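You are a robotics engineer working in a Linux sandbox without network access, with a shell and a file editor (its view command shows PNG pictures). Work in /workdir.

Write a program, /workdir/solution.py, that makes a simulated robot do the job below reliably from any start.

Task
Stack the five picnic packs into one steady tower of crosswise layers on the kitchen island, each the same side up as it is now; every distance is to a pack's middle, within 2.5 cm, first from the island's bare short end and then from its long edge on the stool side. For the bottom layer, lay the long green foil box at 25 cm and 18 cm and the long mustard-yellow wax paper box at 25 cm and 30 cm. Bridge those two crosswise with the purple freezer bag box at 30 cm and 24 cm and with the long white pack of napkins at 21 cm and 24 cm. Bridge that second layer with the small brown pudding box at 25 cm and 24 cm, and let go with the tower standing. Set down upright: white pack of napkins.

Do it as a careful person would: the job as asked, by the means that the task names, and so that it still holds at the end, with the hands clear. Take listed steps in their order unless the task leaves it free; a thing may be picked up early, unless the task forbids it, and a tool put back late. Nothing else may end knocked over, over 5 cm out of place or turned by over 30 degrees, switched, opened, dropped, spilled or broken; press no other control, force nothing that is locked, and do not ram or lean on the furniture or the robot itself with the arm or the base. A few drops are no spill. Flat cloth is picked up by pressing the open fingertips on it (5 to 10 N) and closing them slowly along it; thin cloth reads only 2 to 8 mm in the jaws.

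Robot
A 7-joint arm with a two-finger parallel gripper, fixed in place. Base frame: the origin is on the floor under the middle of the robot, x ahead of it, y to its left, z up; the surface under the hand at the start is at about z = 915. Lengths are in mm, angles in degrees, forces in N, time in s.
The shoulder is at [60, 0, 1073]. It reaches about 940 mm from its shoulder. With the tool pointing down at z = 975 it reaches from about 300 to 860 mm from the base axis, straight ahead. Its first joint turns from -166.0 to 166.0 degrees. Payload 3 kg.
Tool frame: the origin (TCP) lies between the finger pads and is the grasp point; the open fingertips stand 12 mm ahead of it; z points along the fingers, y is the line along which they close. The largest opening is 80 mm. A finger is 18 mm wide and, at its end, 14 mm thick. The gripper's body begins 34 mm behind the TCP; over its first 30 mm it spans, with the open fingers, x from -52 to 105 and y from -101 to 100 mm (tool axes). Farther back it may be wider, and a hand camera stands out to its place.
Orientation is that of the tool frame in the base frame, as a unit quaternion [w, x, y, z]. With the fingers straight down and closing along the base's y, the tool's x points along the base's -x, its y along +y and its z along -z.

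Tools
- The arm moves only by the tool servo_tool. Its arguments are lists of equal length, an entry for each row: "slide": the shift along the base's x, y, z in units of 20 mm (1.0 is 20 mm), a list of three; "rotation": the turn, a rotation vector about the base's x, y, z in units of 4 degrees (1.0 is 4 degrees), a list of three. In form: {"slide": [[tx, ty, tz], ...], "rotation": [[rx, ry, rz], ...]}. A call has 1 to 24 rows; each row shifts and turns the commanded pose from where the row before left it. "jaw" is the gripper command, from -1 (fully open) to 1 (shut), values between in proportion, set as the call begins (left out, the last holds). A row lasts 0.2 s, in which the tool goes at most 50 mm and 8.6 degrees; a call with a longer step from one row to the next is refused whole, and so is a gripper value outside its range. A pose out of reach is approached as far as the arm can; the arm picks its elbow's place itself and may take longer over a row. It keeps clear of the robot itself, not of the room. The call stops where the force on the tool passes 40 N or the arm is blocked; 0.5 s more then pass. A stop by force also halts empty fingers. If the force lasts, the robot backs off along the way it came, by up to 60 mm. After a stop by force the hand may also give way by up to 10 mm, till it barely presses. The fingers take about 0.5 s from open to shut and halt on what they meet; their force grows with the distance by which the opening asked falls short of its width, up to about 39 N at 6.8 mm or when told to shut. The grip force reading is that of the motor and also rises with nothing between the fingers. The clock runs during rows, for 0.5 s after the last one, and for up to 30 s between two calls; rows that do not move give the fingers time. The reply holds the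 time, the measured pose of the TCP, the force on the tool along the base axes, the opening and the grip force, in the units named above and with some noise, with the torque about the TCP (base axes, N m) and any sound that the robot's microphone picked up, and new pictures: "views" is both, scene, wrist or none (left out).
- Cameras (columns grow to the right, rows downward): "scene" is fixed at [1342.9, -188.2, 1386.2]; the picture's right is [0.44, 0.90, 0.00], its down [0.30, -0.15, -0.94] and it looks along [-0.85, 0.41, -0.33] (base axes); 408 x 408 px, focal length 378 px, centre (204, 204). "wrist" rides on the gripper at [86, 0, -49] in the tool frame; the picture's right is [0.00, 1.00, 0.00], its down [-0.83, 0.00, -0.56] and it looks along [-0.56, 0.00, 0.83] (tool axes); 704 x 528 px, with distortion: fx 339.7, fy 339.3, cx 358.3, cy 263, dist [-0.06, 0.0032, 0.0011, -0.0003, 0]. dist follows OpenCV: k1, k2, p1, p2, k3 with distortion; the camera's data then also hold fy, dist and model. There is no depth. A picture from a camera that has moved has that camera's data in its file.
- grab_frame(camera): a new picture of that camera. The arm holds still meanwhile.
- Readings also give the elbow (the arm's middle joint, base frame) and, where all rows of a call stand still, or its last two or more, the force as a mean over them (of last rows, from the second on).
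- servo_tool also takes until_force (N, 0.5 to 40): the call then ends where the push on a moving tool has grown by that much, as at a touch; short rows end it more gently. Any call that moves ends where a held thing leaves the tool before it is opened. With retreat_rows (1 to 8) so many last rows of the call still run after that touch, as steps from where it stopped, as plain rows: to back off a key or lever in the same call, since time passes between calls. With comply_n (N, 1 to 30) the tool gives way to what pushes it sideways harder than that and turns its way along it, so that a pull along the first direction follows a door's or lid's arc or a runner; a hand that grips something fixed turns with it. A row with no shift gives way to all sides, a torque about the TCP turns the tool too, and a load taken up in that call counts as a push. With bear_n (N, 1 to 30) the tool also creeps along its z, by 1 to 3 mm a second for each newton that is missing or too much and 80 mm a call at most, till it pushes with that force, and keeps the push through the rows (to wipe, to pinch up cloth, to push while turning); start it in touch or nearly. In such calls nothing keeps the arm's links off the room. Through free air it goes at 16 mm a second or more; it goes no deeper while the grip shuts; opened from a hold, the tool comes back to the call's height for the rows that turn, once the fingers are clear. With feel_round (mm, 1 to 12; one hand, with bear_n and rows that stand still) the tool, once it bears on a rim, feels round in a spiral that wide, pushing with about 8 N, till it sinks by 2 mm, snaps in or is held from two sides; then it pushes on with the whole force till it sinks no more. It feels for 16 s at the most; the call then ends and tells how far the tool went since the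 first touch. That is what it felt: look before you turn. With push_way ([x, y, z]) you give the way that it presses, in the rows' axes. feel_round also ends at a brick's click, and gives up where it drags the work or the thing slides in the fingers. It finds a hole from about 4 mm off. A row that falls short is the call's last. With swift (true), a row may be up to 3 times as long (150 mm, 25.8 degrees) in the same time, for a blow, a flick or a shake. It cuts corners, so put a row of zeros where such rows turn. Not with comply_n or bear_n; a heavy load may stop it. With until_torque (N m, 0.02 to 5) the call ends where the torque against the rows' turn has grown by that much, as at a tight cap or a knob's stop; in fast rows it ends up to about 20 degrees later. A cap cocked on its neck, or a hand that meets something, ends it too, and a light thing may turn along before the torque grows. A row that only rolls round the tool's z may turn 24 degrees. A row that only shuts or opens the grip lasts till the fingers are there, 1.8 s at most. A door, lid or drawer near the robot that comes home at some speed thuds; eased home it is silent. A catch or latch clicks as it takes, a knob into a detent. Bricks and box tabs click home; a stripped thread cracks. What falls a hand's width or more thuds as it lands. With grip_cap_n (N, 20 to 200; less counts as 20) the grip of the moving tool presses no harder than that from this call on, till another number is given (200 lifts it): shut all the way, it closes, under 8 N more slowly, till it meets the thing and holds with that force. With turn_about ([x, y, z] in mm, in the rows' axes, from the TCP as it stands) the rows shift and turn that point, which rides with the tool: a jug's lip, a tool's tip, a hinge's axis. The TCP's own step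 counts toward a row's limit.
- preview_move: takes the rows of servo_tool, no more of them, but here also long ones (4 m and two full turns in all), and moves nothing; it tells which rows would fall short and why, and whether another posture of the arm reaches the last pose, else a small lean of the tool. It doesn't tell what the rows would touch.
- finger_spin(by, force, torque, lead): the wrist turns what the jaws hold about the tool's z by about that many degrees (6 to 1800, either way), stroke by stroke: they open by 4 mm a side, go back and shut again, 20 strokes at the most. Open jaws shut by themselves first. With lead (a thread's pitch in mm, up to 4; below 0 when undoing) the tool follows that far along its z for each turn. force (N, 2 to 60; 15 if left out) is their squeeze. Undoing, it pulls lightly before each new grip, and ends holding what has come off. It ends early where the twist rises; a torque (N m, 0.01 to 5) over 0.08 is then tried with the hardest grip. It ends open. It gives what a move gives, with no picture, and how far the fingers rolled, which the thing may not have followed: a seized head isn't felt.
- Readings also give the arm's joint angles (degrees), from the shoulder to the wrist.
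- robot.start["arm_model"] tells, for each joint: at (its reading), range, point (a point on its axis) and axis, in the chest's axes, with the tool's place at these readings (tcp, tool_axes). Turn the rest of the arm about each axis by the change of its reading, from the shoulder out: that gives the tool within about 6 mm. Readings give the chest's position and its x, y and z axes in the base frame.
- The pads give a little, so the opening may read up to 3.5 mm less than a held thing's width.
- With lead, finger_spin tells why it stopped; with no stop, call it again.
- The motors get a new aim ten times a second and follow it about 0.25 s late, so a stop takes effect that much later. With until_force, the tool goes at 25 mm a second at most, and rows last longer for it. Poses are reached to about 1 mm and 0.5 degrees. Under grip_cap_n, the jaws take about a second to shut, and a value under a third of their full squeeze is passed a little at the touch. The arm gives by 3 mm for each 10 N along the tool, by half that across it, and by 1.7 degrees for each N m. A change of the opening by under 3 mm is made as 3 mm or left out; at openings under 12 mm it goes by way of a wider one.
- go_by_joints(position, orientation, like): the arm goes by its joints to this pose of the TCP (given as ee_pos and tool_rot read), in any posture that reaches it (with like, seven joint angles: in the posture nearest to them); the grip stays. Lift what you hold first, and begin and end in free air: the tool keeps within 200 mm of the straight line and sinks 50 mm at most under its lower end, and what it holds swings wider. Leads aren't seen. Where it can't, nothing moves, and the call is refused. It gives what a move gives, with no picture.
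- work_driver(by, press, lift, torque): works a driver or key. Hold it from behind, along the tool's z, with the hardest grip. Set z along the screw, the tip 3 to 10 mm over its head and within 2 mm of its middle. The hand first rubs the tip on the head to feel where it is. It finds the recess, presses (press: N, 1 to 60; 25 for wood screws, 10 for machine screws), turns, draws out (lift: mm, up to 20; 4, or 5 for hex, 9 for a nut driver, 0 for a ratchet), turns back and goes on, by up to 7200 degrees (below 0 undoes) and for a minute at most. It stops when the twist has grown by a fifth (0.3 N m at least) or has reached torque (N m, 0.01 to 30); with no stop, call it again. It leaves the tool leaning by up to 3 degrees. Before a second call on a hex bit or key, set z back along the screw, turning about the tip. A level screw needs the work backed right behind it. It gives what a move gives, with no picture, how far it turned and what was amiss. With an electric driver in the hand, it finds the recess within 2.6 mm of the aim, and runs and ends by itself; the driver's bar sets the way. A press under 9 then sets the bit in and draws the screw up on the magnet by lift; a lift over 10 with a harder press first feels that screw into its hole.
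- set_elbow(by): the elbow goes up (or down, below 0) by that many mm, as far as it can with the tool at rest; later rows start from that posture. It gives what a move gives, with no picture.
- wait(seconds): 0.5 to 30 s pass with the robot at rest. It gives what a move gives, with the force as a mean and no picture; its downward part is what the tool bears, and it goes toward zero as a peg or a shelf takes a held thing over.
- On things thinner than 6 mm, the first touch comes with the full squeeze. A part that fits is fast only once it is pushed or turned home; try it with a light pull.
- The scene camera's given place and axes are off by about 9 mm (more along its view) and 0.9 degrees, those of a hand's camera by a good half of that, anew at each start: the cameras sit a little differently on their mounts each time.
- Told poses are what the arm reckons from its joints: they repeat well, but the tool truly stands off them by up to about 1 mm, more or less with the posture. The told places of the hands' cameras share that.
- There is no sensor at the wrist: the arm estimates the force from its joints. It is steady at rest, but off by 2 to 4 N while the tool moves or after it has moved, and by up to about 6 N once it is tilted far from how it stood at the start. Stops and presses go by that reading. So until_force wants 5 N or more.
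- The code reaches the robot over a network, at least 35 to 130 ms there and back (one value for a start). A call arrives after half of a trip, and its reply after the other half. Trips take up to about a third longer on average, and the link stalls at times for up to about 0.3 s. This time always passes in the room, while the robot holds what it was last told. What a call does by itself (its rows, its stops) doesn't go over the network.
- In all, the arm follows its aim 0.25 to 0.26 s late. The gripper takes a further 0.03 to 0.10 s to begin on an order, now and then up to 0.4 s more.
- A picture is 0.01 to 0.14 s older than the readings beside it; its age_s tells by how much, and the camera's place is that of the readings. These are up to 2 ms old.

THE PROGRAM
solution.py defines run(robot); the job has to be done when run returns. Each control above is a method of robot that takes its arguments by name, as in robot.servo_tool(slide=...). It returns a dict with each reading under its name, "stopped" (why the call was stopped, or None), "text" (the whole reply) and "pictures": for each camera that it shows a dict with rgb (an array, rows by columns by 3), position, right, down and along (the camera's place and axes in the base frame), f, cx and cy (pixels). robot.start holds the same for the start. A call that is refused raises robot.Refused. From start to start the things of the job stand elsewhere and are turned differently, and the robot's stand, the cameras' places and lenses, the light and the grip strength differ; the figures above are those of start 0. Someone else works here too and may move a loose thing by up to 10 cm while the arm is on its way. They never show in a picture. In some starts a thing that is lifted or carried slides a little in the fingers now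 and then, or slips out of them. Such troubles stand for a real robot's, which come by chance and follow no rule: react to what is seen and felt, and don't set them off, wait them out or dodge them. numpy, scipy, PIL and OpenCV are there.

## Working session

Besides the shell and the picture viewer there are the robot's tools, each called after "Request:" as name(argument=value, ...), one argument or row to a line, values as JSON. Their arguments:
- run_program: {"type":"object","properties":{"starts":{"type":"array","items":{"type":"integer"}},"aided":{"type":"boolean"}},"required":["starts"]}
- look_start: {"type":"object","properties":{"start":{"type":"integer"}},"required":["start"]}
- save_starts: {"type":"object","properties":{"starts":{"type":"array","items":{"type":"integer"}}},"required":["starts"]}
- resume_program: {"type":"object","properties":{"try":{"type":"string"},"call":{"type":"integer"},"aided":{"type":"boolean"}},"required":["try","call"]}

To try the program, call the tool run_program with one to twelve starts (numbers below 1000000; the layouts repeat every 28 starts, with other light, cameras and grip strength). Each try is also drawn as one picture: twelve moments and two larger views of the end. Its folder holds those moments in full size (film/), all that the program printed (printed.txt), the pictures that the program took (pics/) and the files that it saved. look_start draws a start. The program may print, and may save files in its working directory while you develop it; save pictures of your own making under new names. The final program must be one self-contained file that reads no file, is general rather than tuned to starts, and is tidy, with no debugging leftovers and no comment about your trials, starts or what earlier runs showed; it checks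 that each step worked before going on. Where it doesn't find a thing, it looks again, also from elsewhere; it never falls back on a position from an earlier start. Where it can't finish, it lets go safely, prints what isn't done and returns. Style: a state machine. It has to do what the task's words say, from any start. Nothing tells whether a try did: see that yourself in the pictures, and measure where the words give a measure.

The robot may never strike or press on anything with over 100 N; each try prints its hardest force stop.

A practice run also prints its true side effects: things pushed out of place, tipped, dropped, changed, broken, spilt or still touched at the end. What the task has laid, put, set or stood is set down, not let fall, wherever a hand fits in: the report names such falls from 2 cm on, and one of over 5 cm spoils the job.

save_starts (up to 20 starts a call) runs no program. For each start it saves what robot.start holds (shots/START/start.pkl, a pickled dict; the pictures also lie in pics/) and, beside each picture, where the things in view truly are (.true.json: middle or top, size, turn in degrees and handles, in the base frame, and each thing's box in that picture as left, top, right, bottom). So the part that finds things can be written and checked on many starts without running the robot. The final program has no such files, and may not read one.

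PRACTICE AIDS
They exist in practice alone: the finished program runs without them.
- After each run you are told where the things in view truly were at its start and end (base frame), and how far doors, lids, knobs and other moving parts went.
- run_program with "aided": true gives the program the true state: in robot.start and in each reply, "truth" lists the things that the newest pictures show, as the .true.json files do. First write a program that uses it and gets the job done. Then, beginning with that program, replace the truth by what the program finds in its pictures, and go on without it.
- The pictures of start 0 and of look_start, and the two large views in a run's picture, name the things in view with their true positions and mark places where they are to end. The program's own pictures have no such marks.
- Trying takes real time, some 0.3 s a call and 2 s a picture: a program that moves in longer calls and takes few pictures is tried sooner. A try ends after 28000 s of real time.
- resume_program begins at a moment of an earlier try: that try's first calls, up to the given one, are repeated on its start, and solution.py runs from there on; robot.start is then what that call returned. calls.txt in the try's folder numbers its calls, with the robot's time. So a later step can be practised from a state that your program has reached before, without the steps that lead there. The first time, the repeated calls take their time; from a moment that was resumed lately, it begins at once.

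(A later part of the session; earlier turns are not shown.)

View /workdir/dev/w0.png

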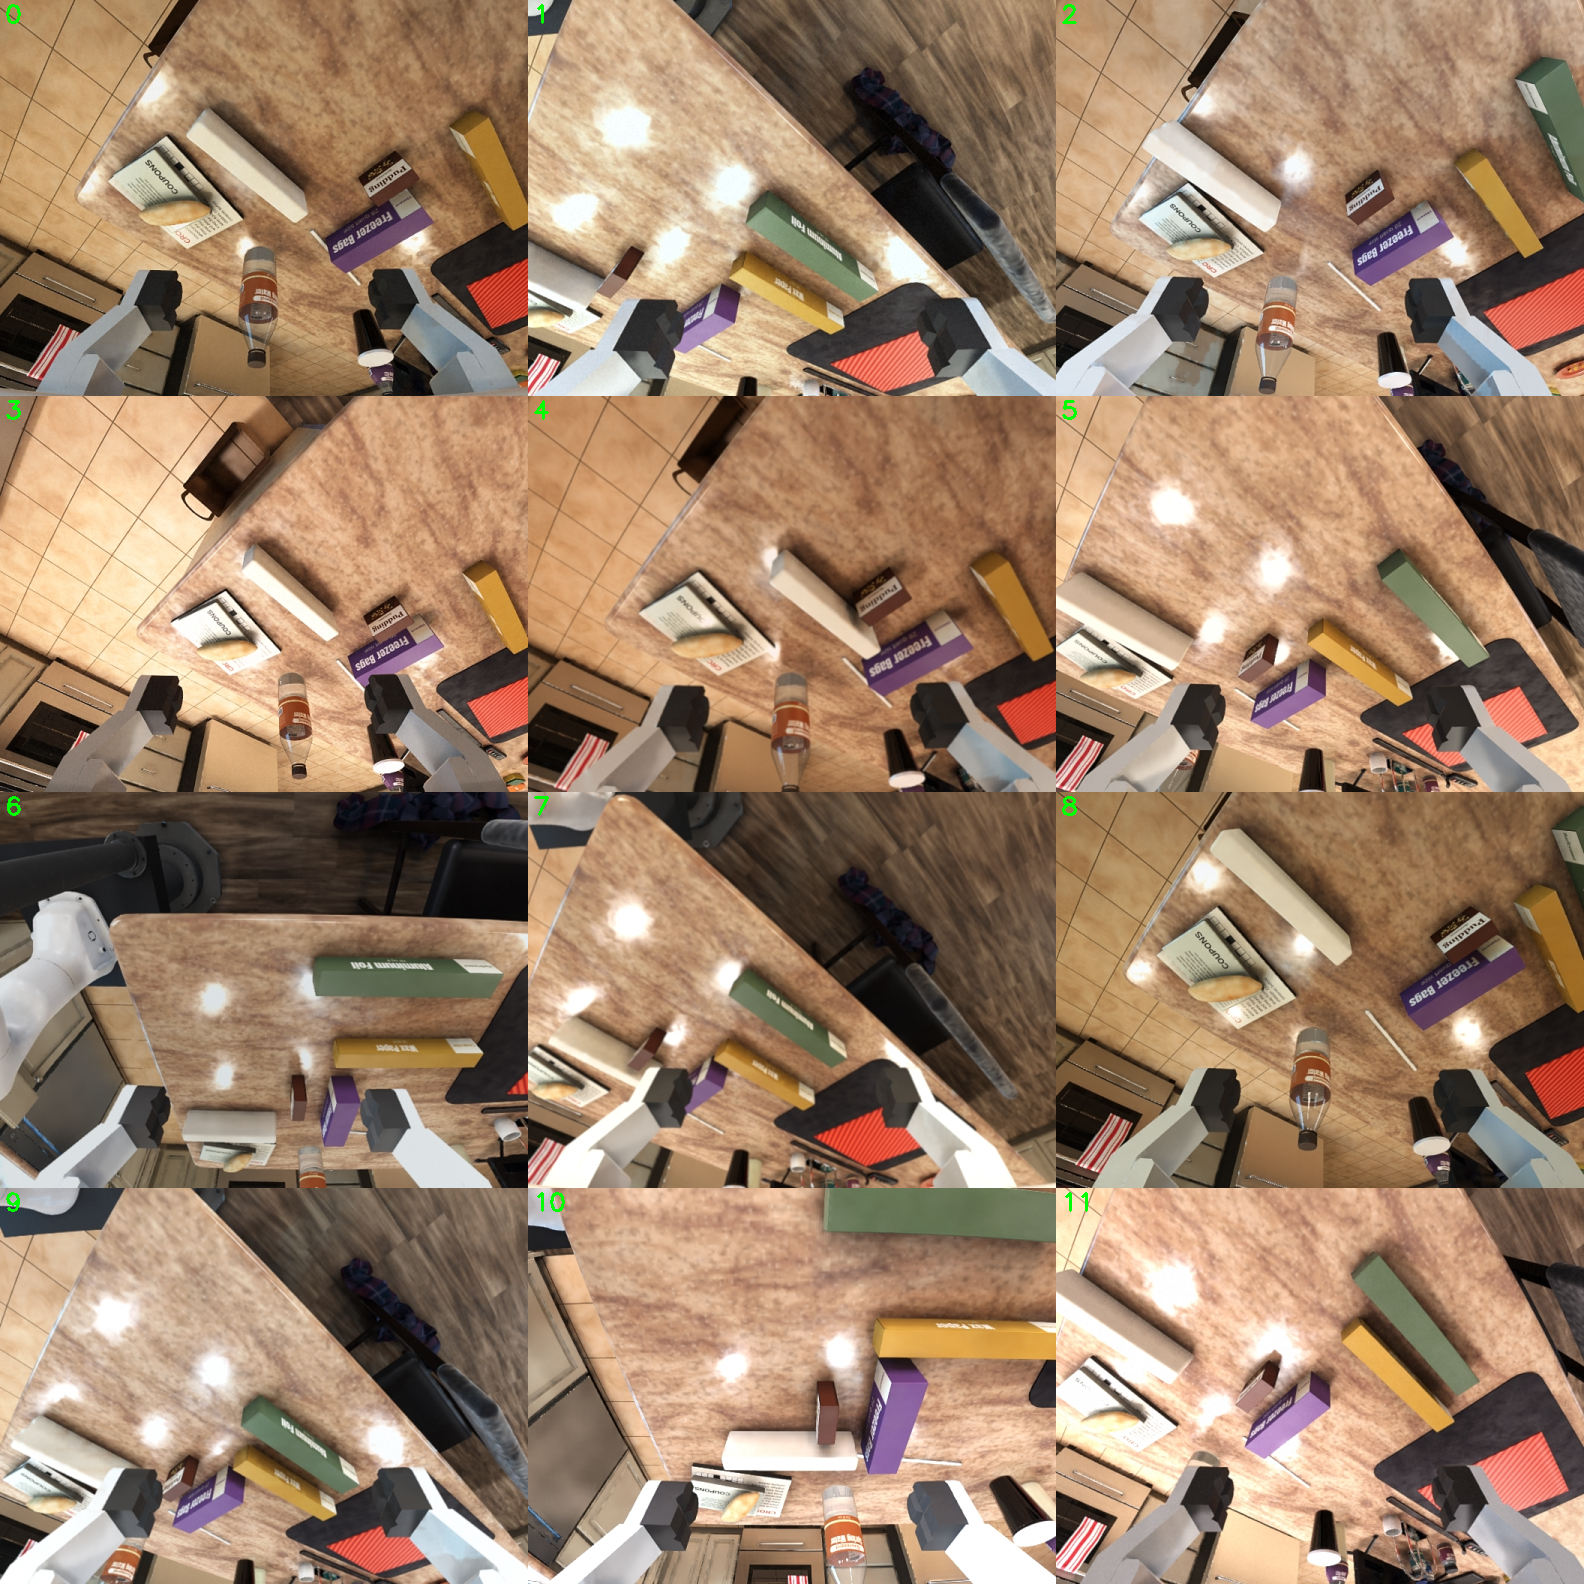

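View /workdir/dev/s0.png

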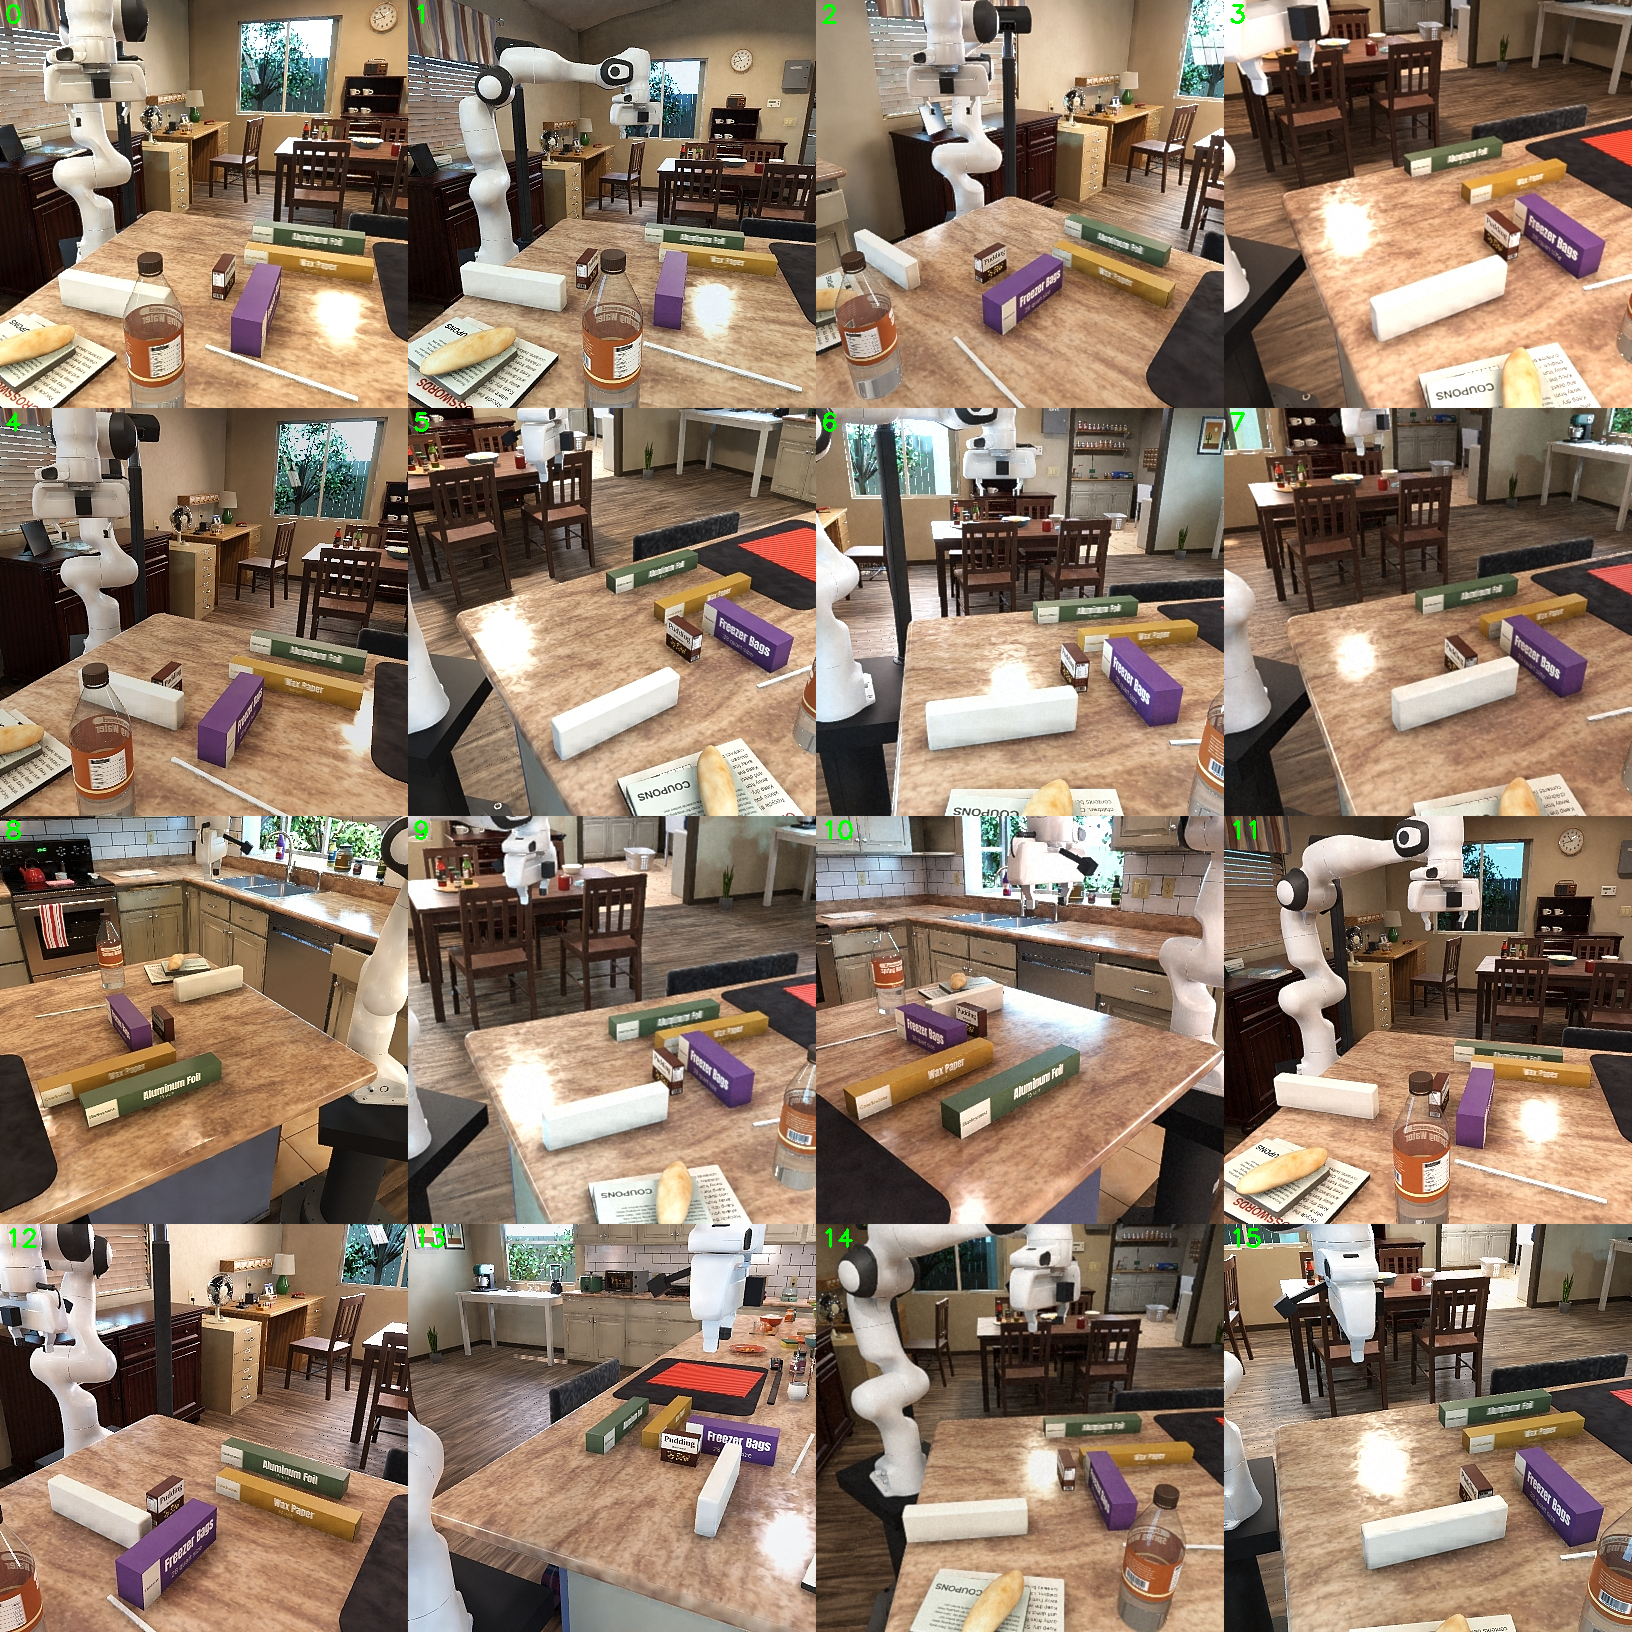

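```bash
cd /workdir; cat > dev/tab2.py <<'E'
import pickle,json,numpy as np
def truth(s):
    T={}
    for c in('scene','wrist'):
        for t in json.load(open(f'shots/{s}/pics/000_{c}.true.json'))['things']: T[t['name']]=t
    return T
def frame(T):
    t=T['island end'];a=np.radians(t['yaw']+180)
    u=np.array([np.cos(a),np.sin(a)]);v=np.array([u[1],-u[0]])
    return np.array(t['top'][:2])-370*u-330*v,u,v
if __name__=='__main__':
  for s in range(28):
    T=truth(s);c,u,v=frame(T)
    f=lambda p:np.round([(np.array(p[:2])-c)@u,(np.array(p[:2])-c)@v]).astype(int)
    print(s,'corner',c.round(),'ang',T['island end']['yaw']+180,'base',f([0,0]),*[n[:3]+str(f(T[n]['centre']))+'r%d'%np.hypot(T[n]['centre'][0]-0,T[n]['centre'][1]) for n in ['aluminum foil box','wax paper box','freezer bags box','pack of napkins','pudding box']], 'goal r', np.hypot(*(c+250*u+240*v)).round())
  for s in (0,13):
    T=truth(s);c,u,v=frame(T)
    for n,t in T.items(): print(n,f(t.get('centre',t.get('top'))),t.get('size'),t.get('foot_top_z'))
E
python3 dev/tab2.py; python3 -c "
import pickle
for s in (0,6,15):
    d=pickle.load(open(f'/workdir/shots/{s}/start.pkl','rb'));print(d['text'],d['arm_model'])
"
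```

```text
0 corner [ 78. 191.] ang 45.0 base [-190   80] alu[570 130]r761 wax[583 283]r799 fre[514 532]r836 pac[227 602]r668 pud[416 444]r706 goal r 468.0
1 corner [ 78. 262.] ang 45.0 base [-240  130] alu[511 132]r751 wax[578 271]r830 fre[477 477]r797 pac[128 579]r580 pud[263 450]r596 goal r 502.0
2 corner [ 42. 156.] ang 45.0 base [-140   80] alu[505 104]r645 wax[570 260]r732 fre[480 470]r732 pac[119 601]r581 pud[340 438]r598 goal r 421.0
3 corner [113. 227.] ang 45.0 base [-240   80] alu[502  56]r742 wax[570 260]r830 fre[480 510]r838 pac[177 568]r641 pud[377 464]r726 goal r 516.0
4 corner [ 78. 191.] ang 45.0 base [-190   80] alu[570 130]r761 wax[575 305]r797 fre[507 514]r821 pac[286 554]r672 pud[332 476]r655 goal r 468.0
5 corner [ 78. 191.] ang 45.0 base [-190   80] alu[570 130]r761 wax[588 330]r817 fre[526 522]r841 pac[152 573]r599 pud[396 464]r700 goal r 468.0
6 corner [-80. 190.] ang 90.0 base [-190   80] alu[512  85]r702 wax[577 278]r792 fre[459 489]r767 pac[176 561]r604 pud[351 423]r640 goal r 468.0
7 corner [ 78. 191.] ang 45.0 base [-190   80] alu[494 118]r685 wax[585 303]r806 fre[466 467]r762 pac[242 509]r609 pud[299 418]r594 goal r 468.0
8 corner [ 42. 156.] ang 45.0 base [-140   80] alu[523 179]r670 wax[590 277]r755 fre[484 458]r729 pac[160 570]r573 pud[404 404]r632 goal r 421.0
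9 corner [ 78. 262.] ang 45.0 base [-240  130] alu[499 185]r741 wax[574 299]r831 fre[461 468]r778 pac[174 540]r583 pud[362 441]r678 goal r 502.0
10 corner [-80. 140.] ang 90.0 base [-140   80] alu[505 194]r654 wax[592 358]r783 fre[480 510]r754 pac[304 588]r674 pud[367 493]r653 goal r 422.0
11 corner [ 78. 191.] ang 45.0 base [-190   80] alu[506 174]r702 wax[570 260]r781 fre[461 486]r767 pac[117 536]r550 pud[370 466]r680 goal r 468.0
12 corner [-80. 190.] ang 90.0 base [-190   80] alu[504 129]r695 wax[570 260]r781 fre[478 526]r803 pac[295 521]r655 pud[378 414]r658 goal r 468.0
13 corner [-80. 140.] ang 90.0 base [-140   80] alu[506 198]r656 wax[588 310]r763 fre[490 495]r754 pac[263 517]r594 pud[396 398]r623 goal r 422.0
14 corner [ 42. 156.] ang 45.0 base [-140   80] alu[513 148]r656 wax[584 338]r768 fre[454 495]r724 pac[129 575]r563 pud[372 408]r608 goal r 421.0
15 corner [190.  80.] ang 0.0 base [-190   80] alu[570 130]r761 wax[580 267]r792 fre[500 518]r817 pac[252 550]r645 pud[360 468]r673 goal r 468.0
16 corner [113. 227.] ang 45.0 base [-240   80] alu[516  95]r756 wax[577 315]r850 fre[460 502]r817 pac[190 549]r636 pud[386 479]r742 goal r 516.0
17 corner [ 42. 156.] ang 45.0 base [-140   80] alu[570 130]r711 wax[588 314]r764 fre[541 510]r804 pac[350 593]r709 pud[418 477]r684 goal r 421.0
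18 corner [148. 191.] ang 45.0 base [-240   30] alu[570 130]r815 wax[589 320]r877 fre[526 471]r883 pac[300 544]r745 pud[464 452]r820 goal r 533.0
19 corner [ 78. 191.] ang 45.0 base [-190   80] alu[520 201]r720 wax[581 285]r798 fre[475 428]r750 pac[198 540]r602 pud[375 410]r654 goal r 468.0
20 corner [190.  80.] ang 0.0 base [-190   80] alu[523 200]r723 wax[582 301]r803 fre[506 482]r803 pac[197 515]r582 pud[447 456]r739 goal r 468.0
21 corner [113. 227.] ang 45.0 base [-240   80] alu[511 145]r753 wax[579 281]r843 fre[490 524]r854 pac[260 515]r662 pud[418 443]r751 goal r 516.0
22 corner [113. 156.] ang 45.0 base [-190   30] alu[503 143]r702 wax[570 260]r794 fre[480 510]r824 pac[306 557]r723 pud[387 443]r709 goal r 487.0
23 corner [ 78. 191.] ang 45.0 base [-190   80] alu[570 130]r761 wax[580 271]r793 fre[535 513]r844 pac[152 519]r556 pud[364 493]r691 goal r 468.0
24 corner [ 78. 191.] ang 45.0 base [-190   80] alu[498 110]r688 wax[570 260]r781 fre[469 483]r772 pac[131 504]r532 pud[275 423]r577 goal r 468.0
25 corner [113. 227.] ang 45.0 base [-240   80] alu[569 131]r811 wax[593 278]r856 fre[506 445]r830 pac[294 493]r675 pud[399 400]r714 goal r 516.0
26 corner [113. 227.] ang 45.0 base [-240   80] alu[502 169]r747 wax[581 346]r862 fre[475 530]r845 pac[208 580]r670 pud[333 441]r676 goal r 516.0
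27 corner [113. 227.] ang 45.0 base [-240   80] alu[570 130]r811 wax[586 290]r852 fre[521 505]r872 pac[207 568]r661 pud[341 488]r709 goal r 516.0
aluminum foil box [570 130] [310.0, 50.0, 50.0] [915.0, 965.0]
island end [370 330] [640.0, 540.0] None
wax paper box [583 283] [310.0, 45.0, 45.0] [915.0, 960.0]
freezer bags box [514 532] [210.0, 55.0, 75.0] [915.0, 990.0]
pack of napkins [227 602] [250.0, 36.0, 75.0] [915.0, 990.0]
pudding box [416 444] [85.0, 30.0, 72.0] [915.0, 987.0]
lid [419 790] [32.0, 32.0, 16.0] [1150.0, 1166.0]
bread roll [180 782] None None
aluminum foil box [506 198] [310.0, 50.0, 50.0] [915.0, 965.0]
island end [370 330] [640.0, 540.0] None
wax paper box [588 310] [310.0, 45.0, 45.0] [915.0, 960.0]
freezer bags box [490 495] [210.0, 55.0, 75.0] [915.0, 990.0]
pack of napkins [263 517] [250.0, 36.0, 75.0] [915.0, 990.0]
pudding box [396 398] [85.0, 30.0, 72.0] [915.0, 987.0]
bread roll [180 782] None None
lid [420 790] [32.0, 32.0, 16.0] [1150.0, 1166.0]
coupon book [145 775] [170.0, 110.0, 18.0] [928.0, 946.0]
crossword book [175 780] [230.0, 170.0, 13.0] [915.0, 928.0]
time_s: 0.0
ee_pos: [534.2, -45.2, 1298.4]
tool_rot: [0.0, 0.0, 1.0, 0.0]
contact_force: [0.0, 0.0, 0.0]
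moment: [0.0, 0.0, 0.0]
gripper_width: 80.0
grasp_force: 0.1
joint angles: [-2.8, -12.9, -2.2, 99.4, -0.5, 93.5, -5.0]
elbow: [70.1, -4.0, 1399.1]
chest position: [-0.1, 0.2, 1073.1]
chest axes: [[1.0, 0.0, 0.0], [0.0, 1.0, 0.0], [0.0, 0.0, 1.0]] {'at': [-2.81, -12.9, -2.22, 99.36, -0.5, 93.53, -5.01], 'range': [[-164.0, 164.0], [-99.0, 99.0], [-164.0, 164.0], [6.0, 174.0], [-164.0, 164.0], [-33.0, 179.0], [-209.0, 119.0]], 'point': [[60.0, 0.0, 0.0], [60.0, 0.0, 0.0], [-10.4, 3.5, 308.0], [69.7, -3.7, 326.4], [446.4, -37.4, 432.4], [446.4, -37.4, 432.4], [534.0, -45.1, 325.4]], 'axis': [[0.0, 0.0, 1.0], [0.0491, 0.9988, 0.0], [-0.2229, 0.011, 0.9748], [0.0867, 0.9962, 0.0086], [0.9943, -0.0871, 0.0614], [0.0873, 0.9962, -0.0001], [-0.0001, -0.0001, -1.0]], 'slides': [False, False, False, False, False, False, False], 'tcp': [534.0, -45.1, 225.4], 'tool_axes': [[-1.0, 0.0, 0.0001], [0.0, 1.0, -0.0001], [-0.0001, -0.0001, -1.0]]}
time_s: 0.0
ee_pos: [-124.2, 469.0, 1264.6]
tool_rot: [0.0, -0.001, 1.0, 0.0]
contact_force: [0.0, 0.0, 0.0]
moment: [0.0, 0.0, 0.0]
gripper_width: 80.1
grasp_force: 0.0
joint angles: [67.2, -12.5, 38.8, 100.6, 7.7, 89.1, 105.1]
elbow: [10.1, 14.9, 1395.0]
chest position: [0.1, -0.1, 1073.1]
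chest axes: [[1.0, 0.0, 0.0], [0.0, 1.0, 0.0], [0.0, 0.0, 1.0]] {'at': [67.16, -12.45, 38.79, 100.61, 7.75, 89.13, 105.09], 'range': [[-164.0, 164.0], [-99.0, 99.0], [-164.0, 164.0], [6.0, 174.0], [-164.0, 164.0], [-33.0, 179.0], [-209.0, 119.0]], 'point': [[60.0, 0.0, 0.0], [60.0, 0.0, 0.0], [33.5, -62.8, 308.6], [10.3, 15.1, 322.4], [-101.2, 384.0, 398.6], [-101.2, 384.0, 398.6], [-124.2, 469.0, 291.6]], 'axis': [[0.0, 0.0, 1.0], [-0.9216, 0.3882, 0.0], [-0.0837, -0.1987, 0.9765], [-0.9558, -0.2611, -0.1351], [-0.2616, 0.9651, -0.0146], [-0.9652, -0.2616, -0.0003], [0.0001, 0.0006, -1.0]], 'slides': [False, False, False, False, False, False, False], 'tcp': [-124.2, 469.0, 191.6], 'tool_axes': [[-1.0, -0.0013, -0.0001], [-0.0013, 1.0, 0.0006], [0.0001, 0.0006, -1.0]]}
time_s: 0.0
ee_pos: [345.5, -318.6, 1244.0]
tool_rot: [0.001, 0.001, 1.0, 0.001]
contact_force: [0.0, 0.0, 0.0]
moment: [0.0, 0.0, 0.0]
gripper_width: 80.1
grasp_force: 0.1
joint angles: [-21.6, -25.3, -20.8, 117.2, -8.6, 86.7, -39.9]
elbow: [-11.0, -2.8, 1392.1]
chest position: [0.0, -0.0, 1073.2]
chest axes: [[1.0, 0.0, 0.0], [0.0, 1.0, 0.0], [0.0, 0.0, 1.0]] {'at': [-21.56, -25.29, -20.81, 117.17, -8.56, 86.68, -39.93], 'range': [[-164.0, 164.0], [-99.0, 99.0], [-164.0, 164.0], [6.0, 174.0], [-164.0, 164.0], [-33.0, 179.0], [-209.0, 119.0]], 'point': [[60.0, 0.0, 0.0], [60.0, 0.0, 0.0], [-65.5, 49.6, 285.7], [-11.4, -3.3, 318.7], [277.7, -262.4, 377.9], [277.7, -262.4, 377.9], [345.3, -318.8, 270.9]], 'axis': [[0.0, 0.0, 1.0], [0.3675, 0.93, 0.0], [-0.3972, 0.157, 0.9042], [0.6423, 0.7513, 0.1517], [0.7646, -0.642, -0.0578], [0.6432, 0.7657, 0.0031], [0.0021, 0.0023, -1.0]], 'slides': [False, False, False, False, False, False, False], 'tcp': [345.5, -318.5, 170.9], 'tool_axes': [[-1.0, 0.0018, -0.0021],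 [0.0018, 1.0, 0.0023], [0.0021, 0.0023, -1.0]]}
```

```bash
cd /workdir; cat > solution.py <<'E'
import numpy as np, time
def show(tag,r):
    print('==',tag,{k:v for k,v in r.items() if k not in('pictures','text','truth','arm_model')})
    print(r['text'])
def run(robot):
    print(dir(robot))
    print(robot.start.get('truth'))
    r=robot.preview_move(slide=[[10,0,-10],[12,0,-6]],rotation=[[0,0,0],[0,0,0]]); show('prev',r)
    r=robot.preview_move(slide=[[0,0,0],[0,0,0]],rotation=[[0,0,-30],[0,0,-15]]); show('prev',r)
    r=robot.preview_move(slide=[[0,0,0]],rotation=[[0,0,10]]); show('prev',r)
    r=robot.servo_tool(slide=[[-1,1,0]]*5,rotation=[[0,0,2]]*5,views='both'); show('mv',r)
    print({k:{a:b for a,b in p.items() if a!='rgb'} for k,p in r['pictures'].items()})
    print(r.get('truth'))
    r=robot.grab_frame(camera='wrist'); show('grab',r)
    print({k:{a:b for a,b in p.items() if a!='rgb'} for k,p in r['pictures'].items()})
    r=robot.wait(seconds=0.5); show('wait',r)
    r=robot.servo_tool(slide=[[0,0,0]]*3,rotation=[[0,0,0]]*3,jaw=0.0); show('jaw',r)
    r=robot.servo_tool(slide=[[0,0,0]]*3,rotation=[[0,0,0]]*3,jaw=1.0,grip_cap_n=20,views='wrist'); show('jaw',r)
    r=robot.servo_tool(slide=[[0,0,0]]*3,rotation=[[0,0,0]]*3,jaw=-1.0,views='wrist'); show('jaw',r)
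    t=time.process_time(); a=np.random.rand(1500,1500); a@a; print('cpu',time.process_time()-t)
E
```

```text
(no output)
```

Request:
run_program(
  starts=[0],
  aided=true,
)

```text
start 0: the program ran to its end; ended at 9 s after 9 calls; force stops 0; side effects: none; picture: runs/004_start0/film.png
truly, at the start (base frame, mm): aluminum foil box middle [573.0, 502.0, 940.0], turned -135.0 degrees; island end top [573.0, 219.0, 915.0], turned -135.0 degrees; wax paper box middle [690.0, 403.0, 937.0], turned -135.0 degrees; freezer bags box middle [817.0, 178.0, 952.0], turned -45.0 degrees; pack of napkins middle [664.0, -74.0, 952.0], turned -135.0 degrees; pudding box middle [686.0, 171.0, 951.0], turned -45.0 degrees; lid middle [933.0, -71.0, 1158.0], turned -135.0 degrees; bread roll middle [758.0, -235.0, 962.0]
truly, at the end (base frame, mm): aluminum foil box middle [573.0, 502.0, 940.0], turned -135.0 degrees; island end top [573.0, 219.0, 915.0], turned -135.0 degrees; wax paper box middle [690.0, 403.0, 937.0], turned -135.0 degrees; freezer bags box middle [817.0, 178.0, 952.0], turned -45.0 degrees; pack of napkins middle [664.0, -74.0, 952.0], turned -135.0 degrees; pudding box middle [686.0, 171.0, 951.0], turned -45.0 degrees
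0.1, 0.2, 1073.1], 'chest axes': [[1.0, 0.0, 0.0], [0.0, 1.0, 0.0], [0.0, 0.0, 1.0]]}
time_s: 4.5
ee_pos: [434.2, 54.9, 1298.6]
tool_rot: [-0.001, -0.342, 0.94, 0.0]
contact_force: [0.3, 0.4, -3.8]
mean force: [0.26, 0.41, -3.68]
moment: [0.11, -0.12, 0.11]
gripper_width: 40.0
grasp_force: 0.0
joint angles: [7.0, -29.6, 0.9, 114.3, 0.5, 95.3, -32.2]
elbow: [-23.9, -9.0, 1388.9]
joints allow a turn about the tool's z of: [240.0, -260.0]
chest position: [-0.1, 0.2, 1073.1]
chest axes: [[1.0, 0.0, 0.0], [0.0, 1.0, 0.0], [0.0, 0.0, 1.0]]
== jaw {'stopped': None, 'time_s': 7.3, 'ee_pos': [433.8, 55.0, 1298.6], 'tool_rot': [-0.001, -0.342, 0.94, 0.0], 'contact_force': [0.9, -0.1, -2.4], 'mean force': [0.77, 0.32, -2.99], 'moment': [0.19, -0.02, 0.02], 'gripper_width': 0.0, 'grasp_force': 22.3, 'joint angles': [7.0, -29.6, 1.0, 114.4, 0.5, 95.3, -32.1], 'elbow': [-24.1, -9.0, 1388.2], "joints allow a turn about the tool's z of": [250.0, -260.0], 'chest position': [-0.1, 0.2, 1073.1], 'chest axes': [[1.0, 0.0, 0.0], [0.0, 1.0, 0.0], [0.0, 0.0, 1.0]]}
time_s: 7.3
ee_pos: [433.8, 55.0, 1298.6]
tool_rot: [-0.001, -0.342, 0.94, 0.0]
contact_force: [0.9, -0.1, -2.4]
mean force: [0.77, 0.32, -2.99]
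moment: [0.19, -0.02, 0.02]
gripper_width: 0.0
grasp_force: 22.3
joint angles: [7.0, -29.6, 1.0, 114.4, 0.5, 95.3, -32.1]
elbow: [-24.1, -9.0, 1388.2]
joints allow a turn about the tool's z of: [250.0, -260.0]
chest position: [-0.1, 0.2, 1073.1]
chest axes: [[1.0, 0.0, 0.0], [0.0, 1.0, 0.0], [0.0, 0.0, 1.0]]
== jaw {'stopped': None, 'time_s': 9.2, 'ee_pos': [433.8, 55.0, 1298.6], 'tool_rot': [-0.001, -0.342, 0.94, 0.0], 'contact_force': [1.1, 0.1, -2.4], 'mean force': [1.1, 0.11, -2.33], 'moment': [0.15, -0.01, 0.03], 'gripper_width': 80.0, 'grasp_force': 0.0, 'joint angles': [7.0, -29.6, 1.0, 114.4, 0.5, 95.3, -32.1], 'elbow': [-24.1, -9.0, 1388.2], "joints allow a turn about the tool's z of": [240.0, -260.0], 'chest position': [-0.1, 0.2, 1073.1], 'chest axes': [[1.0, 0.0, 0.0], [0.0, 1.0, 0.0], [0.0, 0.0, 1.0]]}
time_s: 9.2
ee_pos: [433.8, 55.0, 1298.6]
tool_rot: [-0.001, -0.342, 0.94, 0.0]
contact_force: [1.1, 0.1, -2.4]
mean force: [1.1, 0.11, -2.33]
moment: [0.15, -0.01, 0.03]
gripper_width: 80.0
grasp_force: 0.0
joint angles: [7.0, -29.6, 1.0, 114.4, 0.5, 95.3, -32.1]
elbow: [-24.1, -9.0, 1388.2]
joints allow a turn about the tool's z of: [240.0, -260.0]
chest position: [-0.1, 0.2, 1073.1]
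chest axes: [[1.0, 0.0, 0.0], [0.0, 1.0, 0.0], [0.0, 0.0, 1.0]]
cpu 0.141340673
```

```bash
cd /workdir; ls -R runs/004_start0; cat runs/004_start0/calls.txt; head -c 7000 runs/004_start0/printed.txt
```

```text
runs/004_start0:
calls.txt
film
film.png
pics
printed.txt
solution.py

runs/004_start0/film:
00_0s.png
01_0s.png
02_2s.png
03_2s.png
04_2s.png
05_2s.png
06_7s.png
07_7s.png
08_7s.png
09_7s.png
10_9s.png
11_9s.png

runs/004_start0/pics:
000_scene.json
000_scene.png
000_wrist.json
000_wrist.png
004_scene.json
004_scene.png
004_wrist.json
004_wrist.png
005_wrist.json
005_wrist.png
008_wrist.json
008_wrist.png
010_wrist.json
010_wrist.png
1 0.1 s preview_move
2 0.2 s preview_move
3 0.3 s preview_move
4 1.9 s servo_tool
5 2.0 s grab_frame
6 3.1 s wait
7 4.5 s servo_tool
8 7.3 s servo_tool
9 9.2 s servo_tool
['Refused', '__class__', '__copy__', '__deepcopy__', '__delattr__', '__dict__', '__dir__', '__doc__', '__eq__', '__firstlineno__', '__format__', '__ge__', '__getattr__', '__getattribute__', '__getstate__', '__gt__', '__hash__', '__init__', '__init_subclass__', '__le__', '__lt__', '__module__', '__ne__', '__new__', '__reduce__', '__reduce_ex__', '__repr__', '__setattr__', '__sizeof__', '__static_attributes__', '__str__', '__subclasshook__', '__weakref__', '_answer', '_n', 'start']
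[{'name': 'aluminum foil box', 'centre': [573.0, 502.0, 940.0], 'size': [310.0, 50.0, 50.0], 'yaw': -135.0, 'tilt': 0, 'foot_top_z': [915.0, 965.0]}, {'name': 'island end', 'top': [573.0, 219.0, 915.0], 'size': [640.0, 540.0], 'yaw': -135.0}, {'name': 'wax paper box', 'centre': [690.0, 403.0, 937.0], 'size': [310.0, 45.0, 45.0], 'yaw': -135.0, 'tilt': 0, 'foot_top_z': [915.0, 960.0]}, {'name': 'freezer bags box', 'centre': [817.0, 178.0, 952.0], 'size': [210.0, 55.0, 75.0], 'yaw': -45.0, 'tilt': 0, 'foot_top_z': [915.0, 990.0]}, {'name': 'pack of napkins', 'centre': [664.0, -74.0, 952.0], 'size': [250.0, 36.0, 75.0], 'yaw': -135.0, 'tilt': 0, 'foot_top_z': [915.0, 990.0]}, {'name': 'pudding box', 'centre': [686.0, 171.0, 951.0], 'size': [85.0, 30.0, 72.0], 'yaw': -45.0, 'tilt': 0, 'foot_top_z': [915.0, 987.0]}, {'name': 'lid', 'centre': [933.0, -71.0, 1158.0], 'size': [32.0, 32.0, 16.0], 'yaw': -135.0, 'tilt': 0, 'foot_top_z': [1150.0, 1166.0]}, {'name': 'bread roll', 'centre': [758.0, -235.0, 962.0], 'corners': [[778.0, -302.0, 957.0], [763.0, -169.0, 956.0], [742.0, -168.0, 961.0], [760.0, -307.0, 955.0]], 'top_z': 981.0}]
== prev {'stopped': None, 'would fall short': 'row 2 (row 2: the arm is stretched; short by 145.0 mm and 0.0 degrees; no clear posture reaches the last pose from here)'}
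would fall short: row 2 (row 2: the arm is stretched; short by 145.0 mm and 0.0 degrees; no clear posture reaches the last pose from here)
== prev {'stopped': None, 'every row is in reach': ''}
every row is in reach
== prev {'stopped': None, 'every row is in reach': ''}
every row is in reach
== mv {'stopped': None, 'time_s': 1.9, 'ee_pos': [434.0, 55.4, 1298.4], 'tool_rot': [-0.001, -0.344, 0.939, -0.001], 'contact_force': [-0.4, 0.1, -2.6], 'moment': [0.11, -0.17, 0.03], 'gripper_width': 80.0, 'grasp_force': 0.2, 'joint angles': [7.0, -29.7, 1.0, 114.5, 0.4, 95.2, -32.3], 'elbow': [-24.1, -9.1, 1388.0], "joints allow a turn about the tool's z of": [240.0, -260.0], 'chest position': [-0.0, 0.2, 1073.1], 'chest axes': [[1.0, 0.0, -0.0001], [0.0, 1.0, 0.0], [0.0001, 0.0, 1.0]]}
time_s: 1.9
ee_pos: [434.0, 55.4, 1298.4]
tool_rot: [-0.001, -0.344, 0.939, -0.001]
contact_force: [-0.4, 0.1, -2.6]
moment: [0.11, -0.17, 0.03]
gripper_width: 80.0
grasp_force: 0.2
joint angles: [7.0, -29.7, 1.0, 114.5, 0.4, 95.2, -32.3]
elbow: [-24.1, -9.1, 1388.0]
joints allow a turn about the tool's z of: [240.0, -260.0]
chest position: [-0.0, 0.2, 1073.1]
chest axes: [[1.0, 0.0, -0.0001], [0.0, 1.0, 0.0], [0.0001, 0.0, 1.0]]
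{'scene': {'position': array([1342.9, -188.2, 1386.2]), 'right': array([0.438, 0.899, 0.   ]), 'down': array([ 0.2992, -0.1457, -0.943 ]), 'along': array([-0.8477,  0.413 , -0.3328]), 'f': 377.7, 'cx': 204.0, 'cy': 204.0, 'age_s': 0.035}, 'wrist': {'position': array([ 3.6760e+02, -2.0000e-01,  1.3471e+03]), 'right': array([-0.6457,  0.7637, -0.002 ]), 'down': array([0.6318, 0.5357, 0.5603]), 'along': array([ 0.429 ,  0.3604, -0.8283]), 'f': 339.7, 'cx': 358.3, 'cy': 263.0, 'fy': 339.3, 'dist': array([-0.06  ,  0.0032,  0.0011, -0.0003,  0.    ]), 'model': 'radial', 'age_s': 0.035}}
[{'name': 'aluminum foil box', 'centre': [573.0, 502.0, 940.0], 'size': [310.0, 50.0, 50.0], 'yaw': -135.0, 'tilt': 0, 'foot_top_z': [915.0, 965.0]}, {'name': 'island end', 'top': [573.0, 219.0, 915.0], 'size': [640.0, 540.0], 'yaw': -135.0}, {'name': 'wax paper box', 'centre': [690.0, 403.0, 937.0], 'size': [310.0, 45.0, 45.0], 'yaw': -135.0, 'tilt': 0, 'foot_top_z': [915.0, 960.0]}, {'name': 'freezer bags box', 'centre': [817.0, 178.0, 952.0], 'size': [210.0, 55.0, 75.0], 'yaw': -45.0, 'tilt': 0, 'foot_top_z': [915.0, 990.0]}, {'name': 'pack of napkins', 'centre': [664.0, -74.0, 952.0], 'size': [250.0, 36.0, 75.0], 'yaw': -135.0, 'tilt': 0, 'foot_top_z': [915.0, 990.0]}, {'name': 'pudding box', 'centre': [686.0, 171.0, 951.0], 'size': [85.0, 30.0, 72.0], 'yaw': -45.0, 'tilt': 0, 'foot_top_z': [915.0, 987.0]}]
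== grab {'stopped': None, 'taken': ''}
taken
{'wrist': {'position': array([ 3.6740e+02, -2.0000e-01,  1.3475e+03]), 'right': array([-0.6445,  0.7647, -0.0013]), 'down': array([0.6327, 0.5342, 0.5607]), 'along': array([ 0.4295,  0.3605, -0.828 ]), 'f': 339.7, 'cx': 358.3, 'cy': 263.0, 'fy': 339.3, 'dist': array([-0.06  ,  0.0032,  0.0011, -0.0003,  0.    ]), 'model': 'radial', 'age_s': 0.023}}
== wait {'stopped': None, 'time_s': 3.1, 'ee_pos': [434.2, 54.9, 1298.6], 'tool_rot': [-0.001, -0.342, 0.94, 0.0], 'contact_force': [0.3, 0.4, -3.6], 'mean force': [0.26, 0.43, -3.7], 'moment': [0.1, -0.12, 0.1], 'gripper_width': 80.0, 'grasp_force': 0.1, 'joint angles': [7.0, -29.6, 0.9, 114.3, 0.5, 95.3, -32.2], 'elbow': [-23.9, -9.0, 1388.9], 'chest position': [-0.1, 0.2, 1073.1], 'chest axes': [[1.0, 0.0, 0.0], [0.0, 1.0, 0.0], [0.0, 0.0, 1.0]]}
time_s: 3.1
ee_pos: [434.2, 54.9, 1298.6]
tool_rot: [-0.001, -0.342, 0.94, 0.0]
contact_force: [0.3, 0.4, -3.6]
mean force: [0.26, 0.43, -3.7]
moment: [0.1, -0.12, 0.1]
gripper_width: 80.0
grasp_force: 0.1
joint angles: [7.0, -29.6, 0.9, 114.3, 0.5, 95.3, -32.2]
elbow: [-23.9, -9.0, 1388.9]
chest position: [-0.1, 0.2, 1073.1]
chest axes: [[1.0, 0.0, 0.0], [0.0, 1.0, 0.0], [0.0, 0.0, 1.0]]
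== jaw {'stopped': None, 'time_s': 4.5, 'ee_pos': [434.2, 54.9, 1298.6], 'tool_rot': [-0.001, -0.342, 0.94, 0.0], 'contact_force': [0.3, 0.4, -3.8], 'mean force': [0.26, 0.41, -3.68], 'moment': [0.11, -0.12, 0.11], 'gripper_width': 40.0, 'grasp_force': 0.0, 'joint angles': [7.0, -29.6, 0.9, 114.3, 0.5, 95.3, -32.2], 'elbow': [-23.9, -9.0, 1388.9], "joints allow a turn about the tool's z of": [240.0, -260.0], 'chest position': [-0.1, 0.2, 1073.1], 'chest axes': [[1.0, 0.0, 0.0], [0.0, 1.0, 0.0], [0.0, 0.0, 1.0]]}
time_s: 4.5
ee_pos: [434.2, 54.9, 1298.6]
tool_rot: [-0.001, -0.342, 0.94, 0.0]
contact_force: [0.3, 0.4, -3.8]
mean force: [0.26, 0.41, -3.68]
moment: [0.11, -0.12, 0.11]
gripper_width: 40.0
grasp_force: 0.0
joint angles: [7.0, -29.6, 0.9, 114.3, 0.5, 95.3, -32.2]
elbow: [-23.9, -9.0, 1388.9]
joints allow a turn about the tool's z of: [240.0, -260.0]
chest position: [-0.1, 0.2, 1073.1]
chest axes: [[1.0, 0.0, 0.0], [0.0, 1.0, 0.0], [0.0, 0.0, 1.0]]
== jaw {'stopped': None, 'time_s': 7.3, 'ee_pos': [433.8, 55.0, 1298.6], 'tool_rot': [-0.001, -0.342, 0.94, 0.0], 'contact_force': [0.9, -0.1, -2.4], 'mean force': [0.77, 0.32, -2.99], 'moment': [0.19, -0.02, 0.02], 'gripper_width': 0.0, 'grasp_force': 22.3, 'joint angles': [7.0, -29.6, 1.0, 114.4, 0.5, 95.3, -32.1], 'elbow': [-24.1, -9.0, 1388.2], "joi
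```

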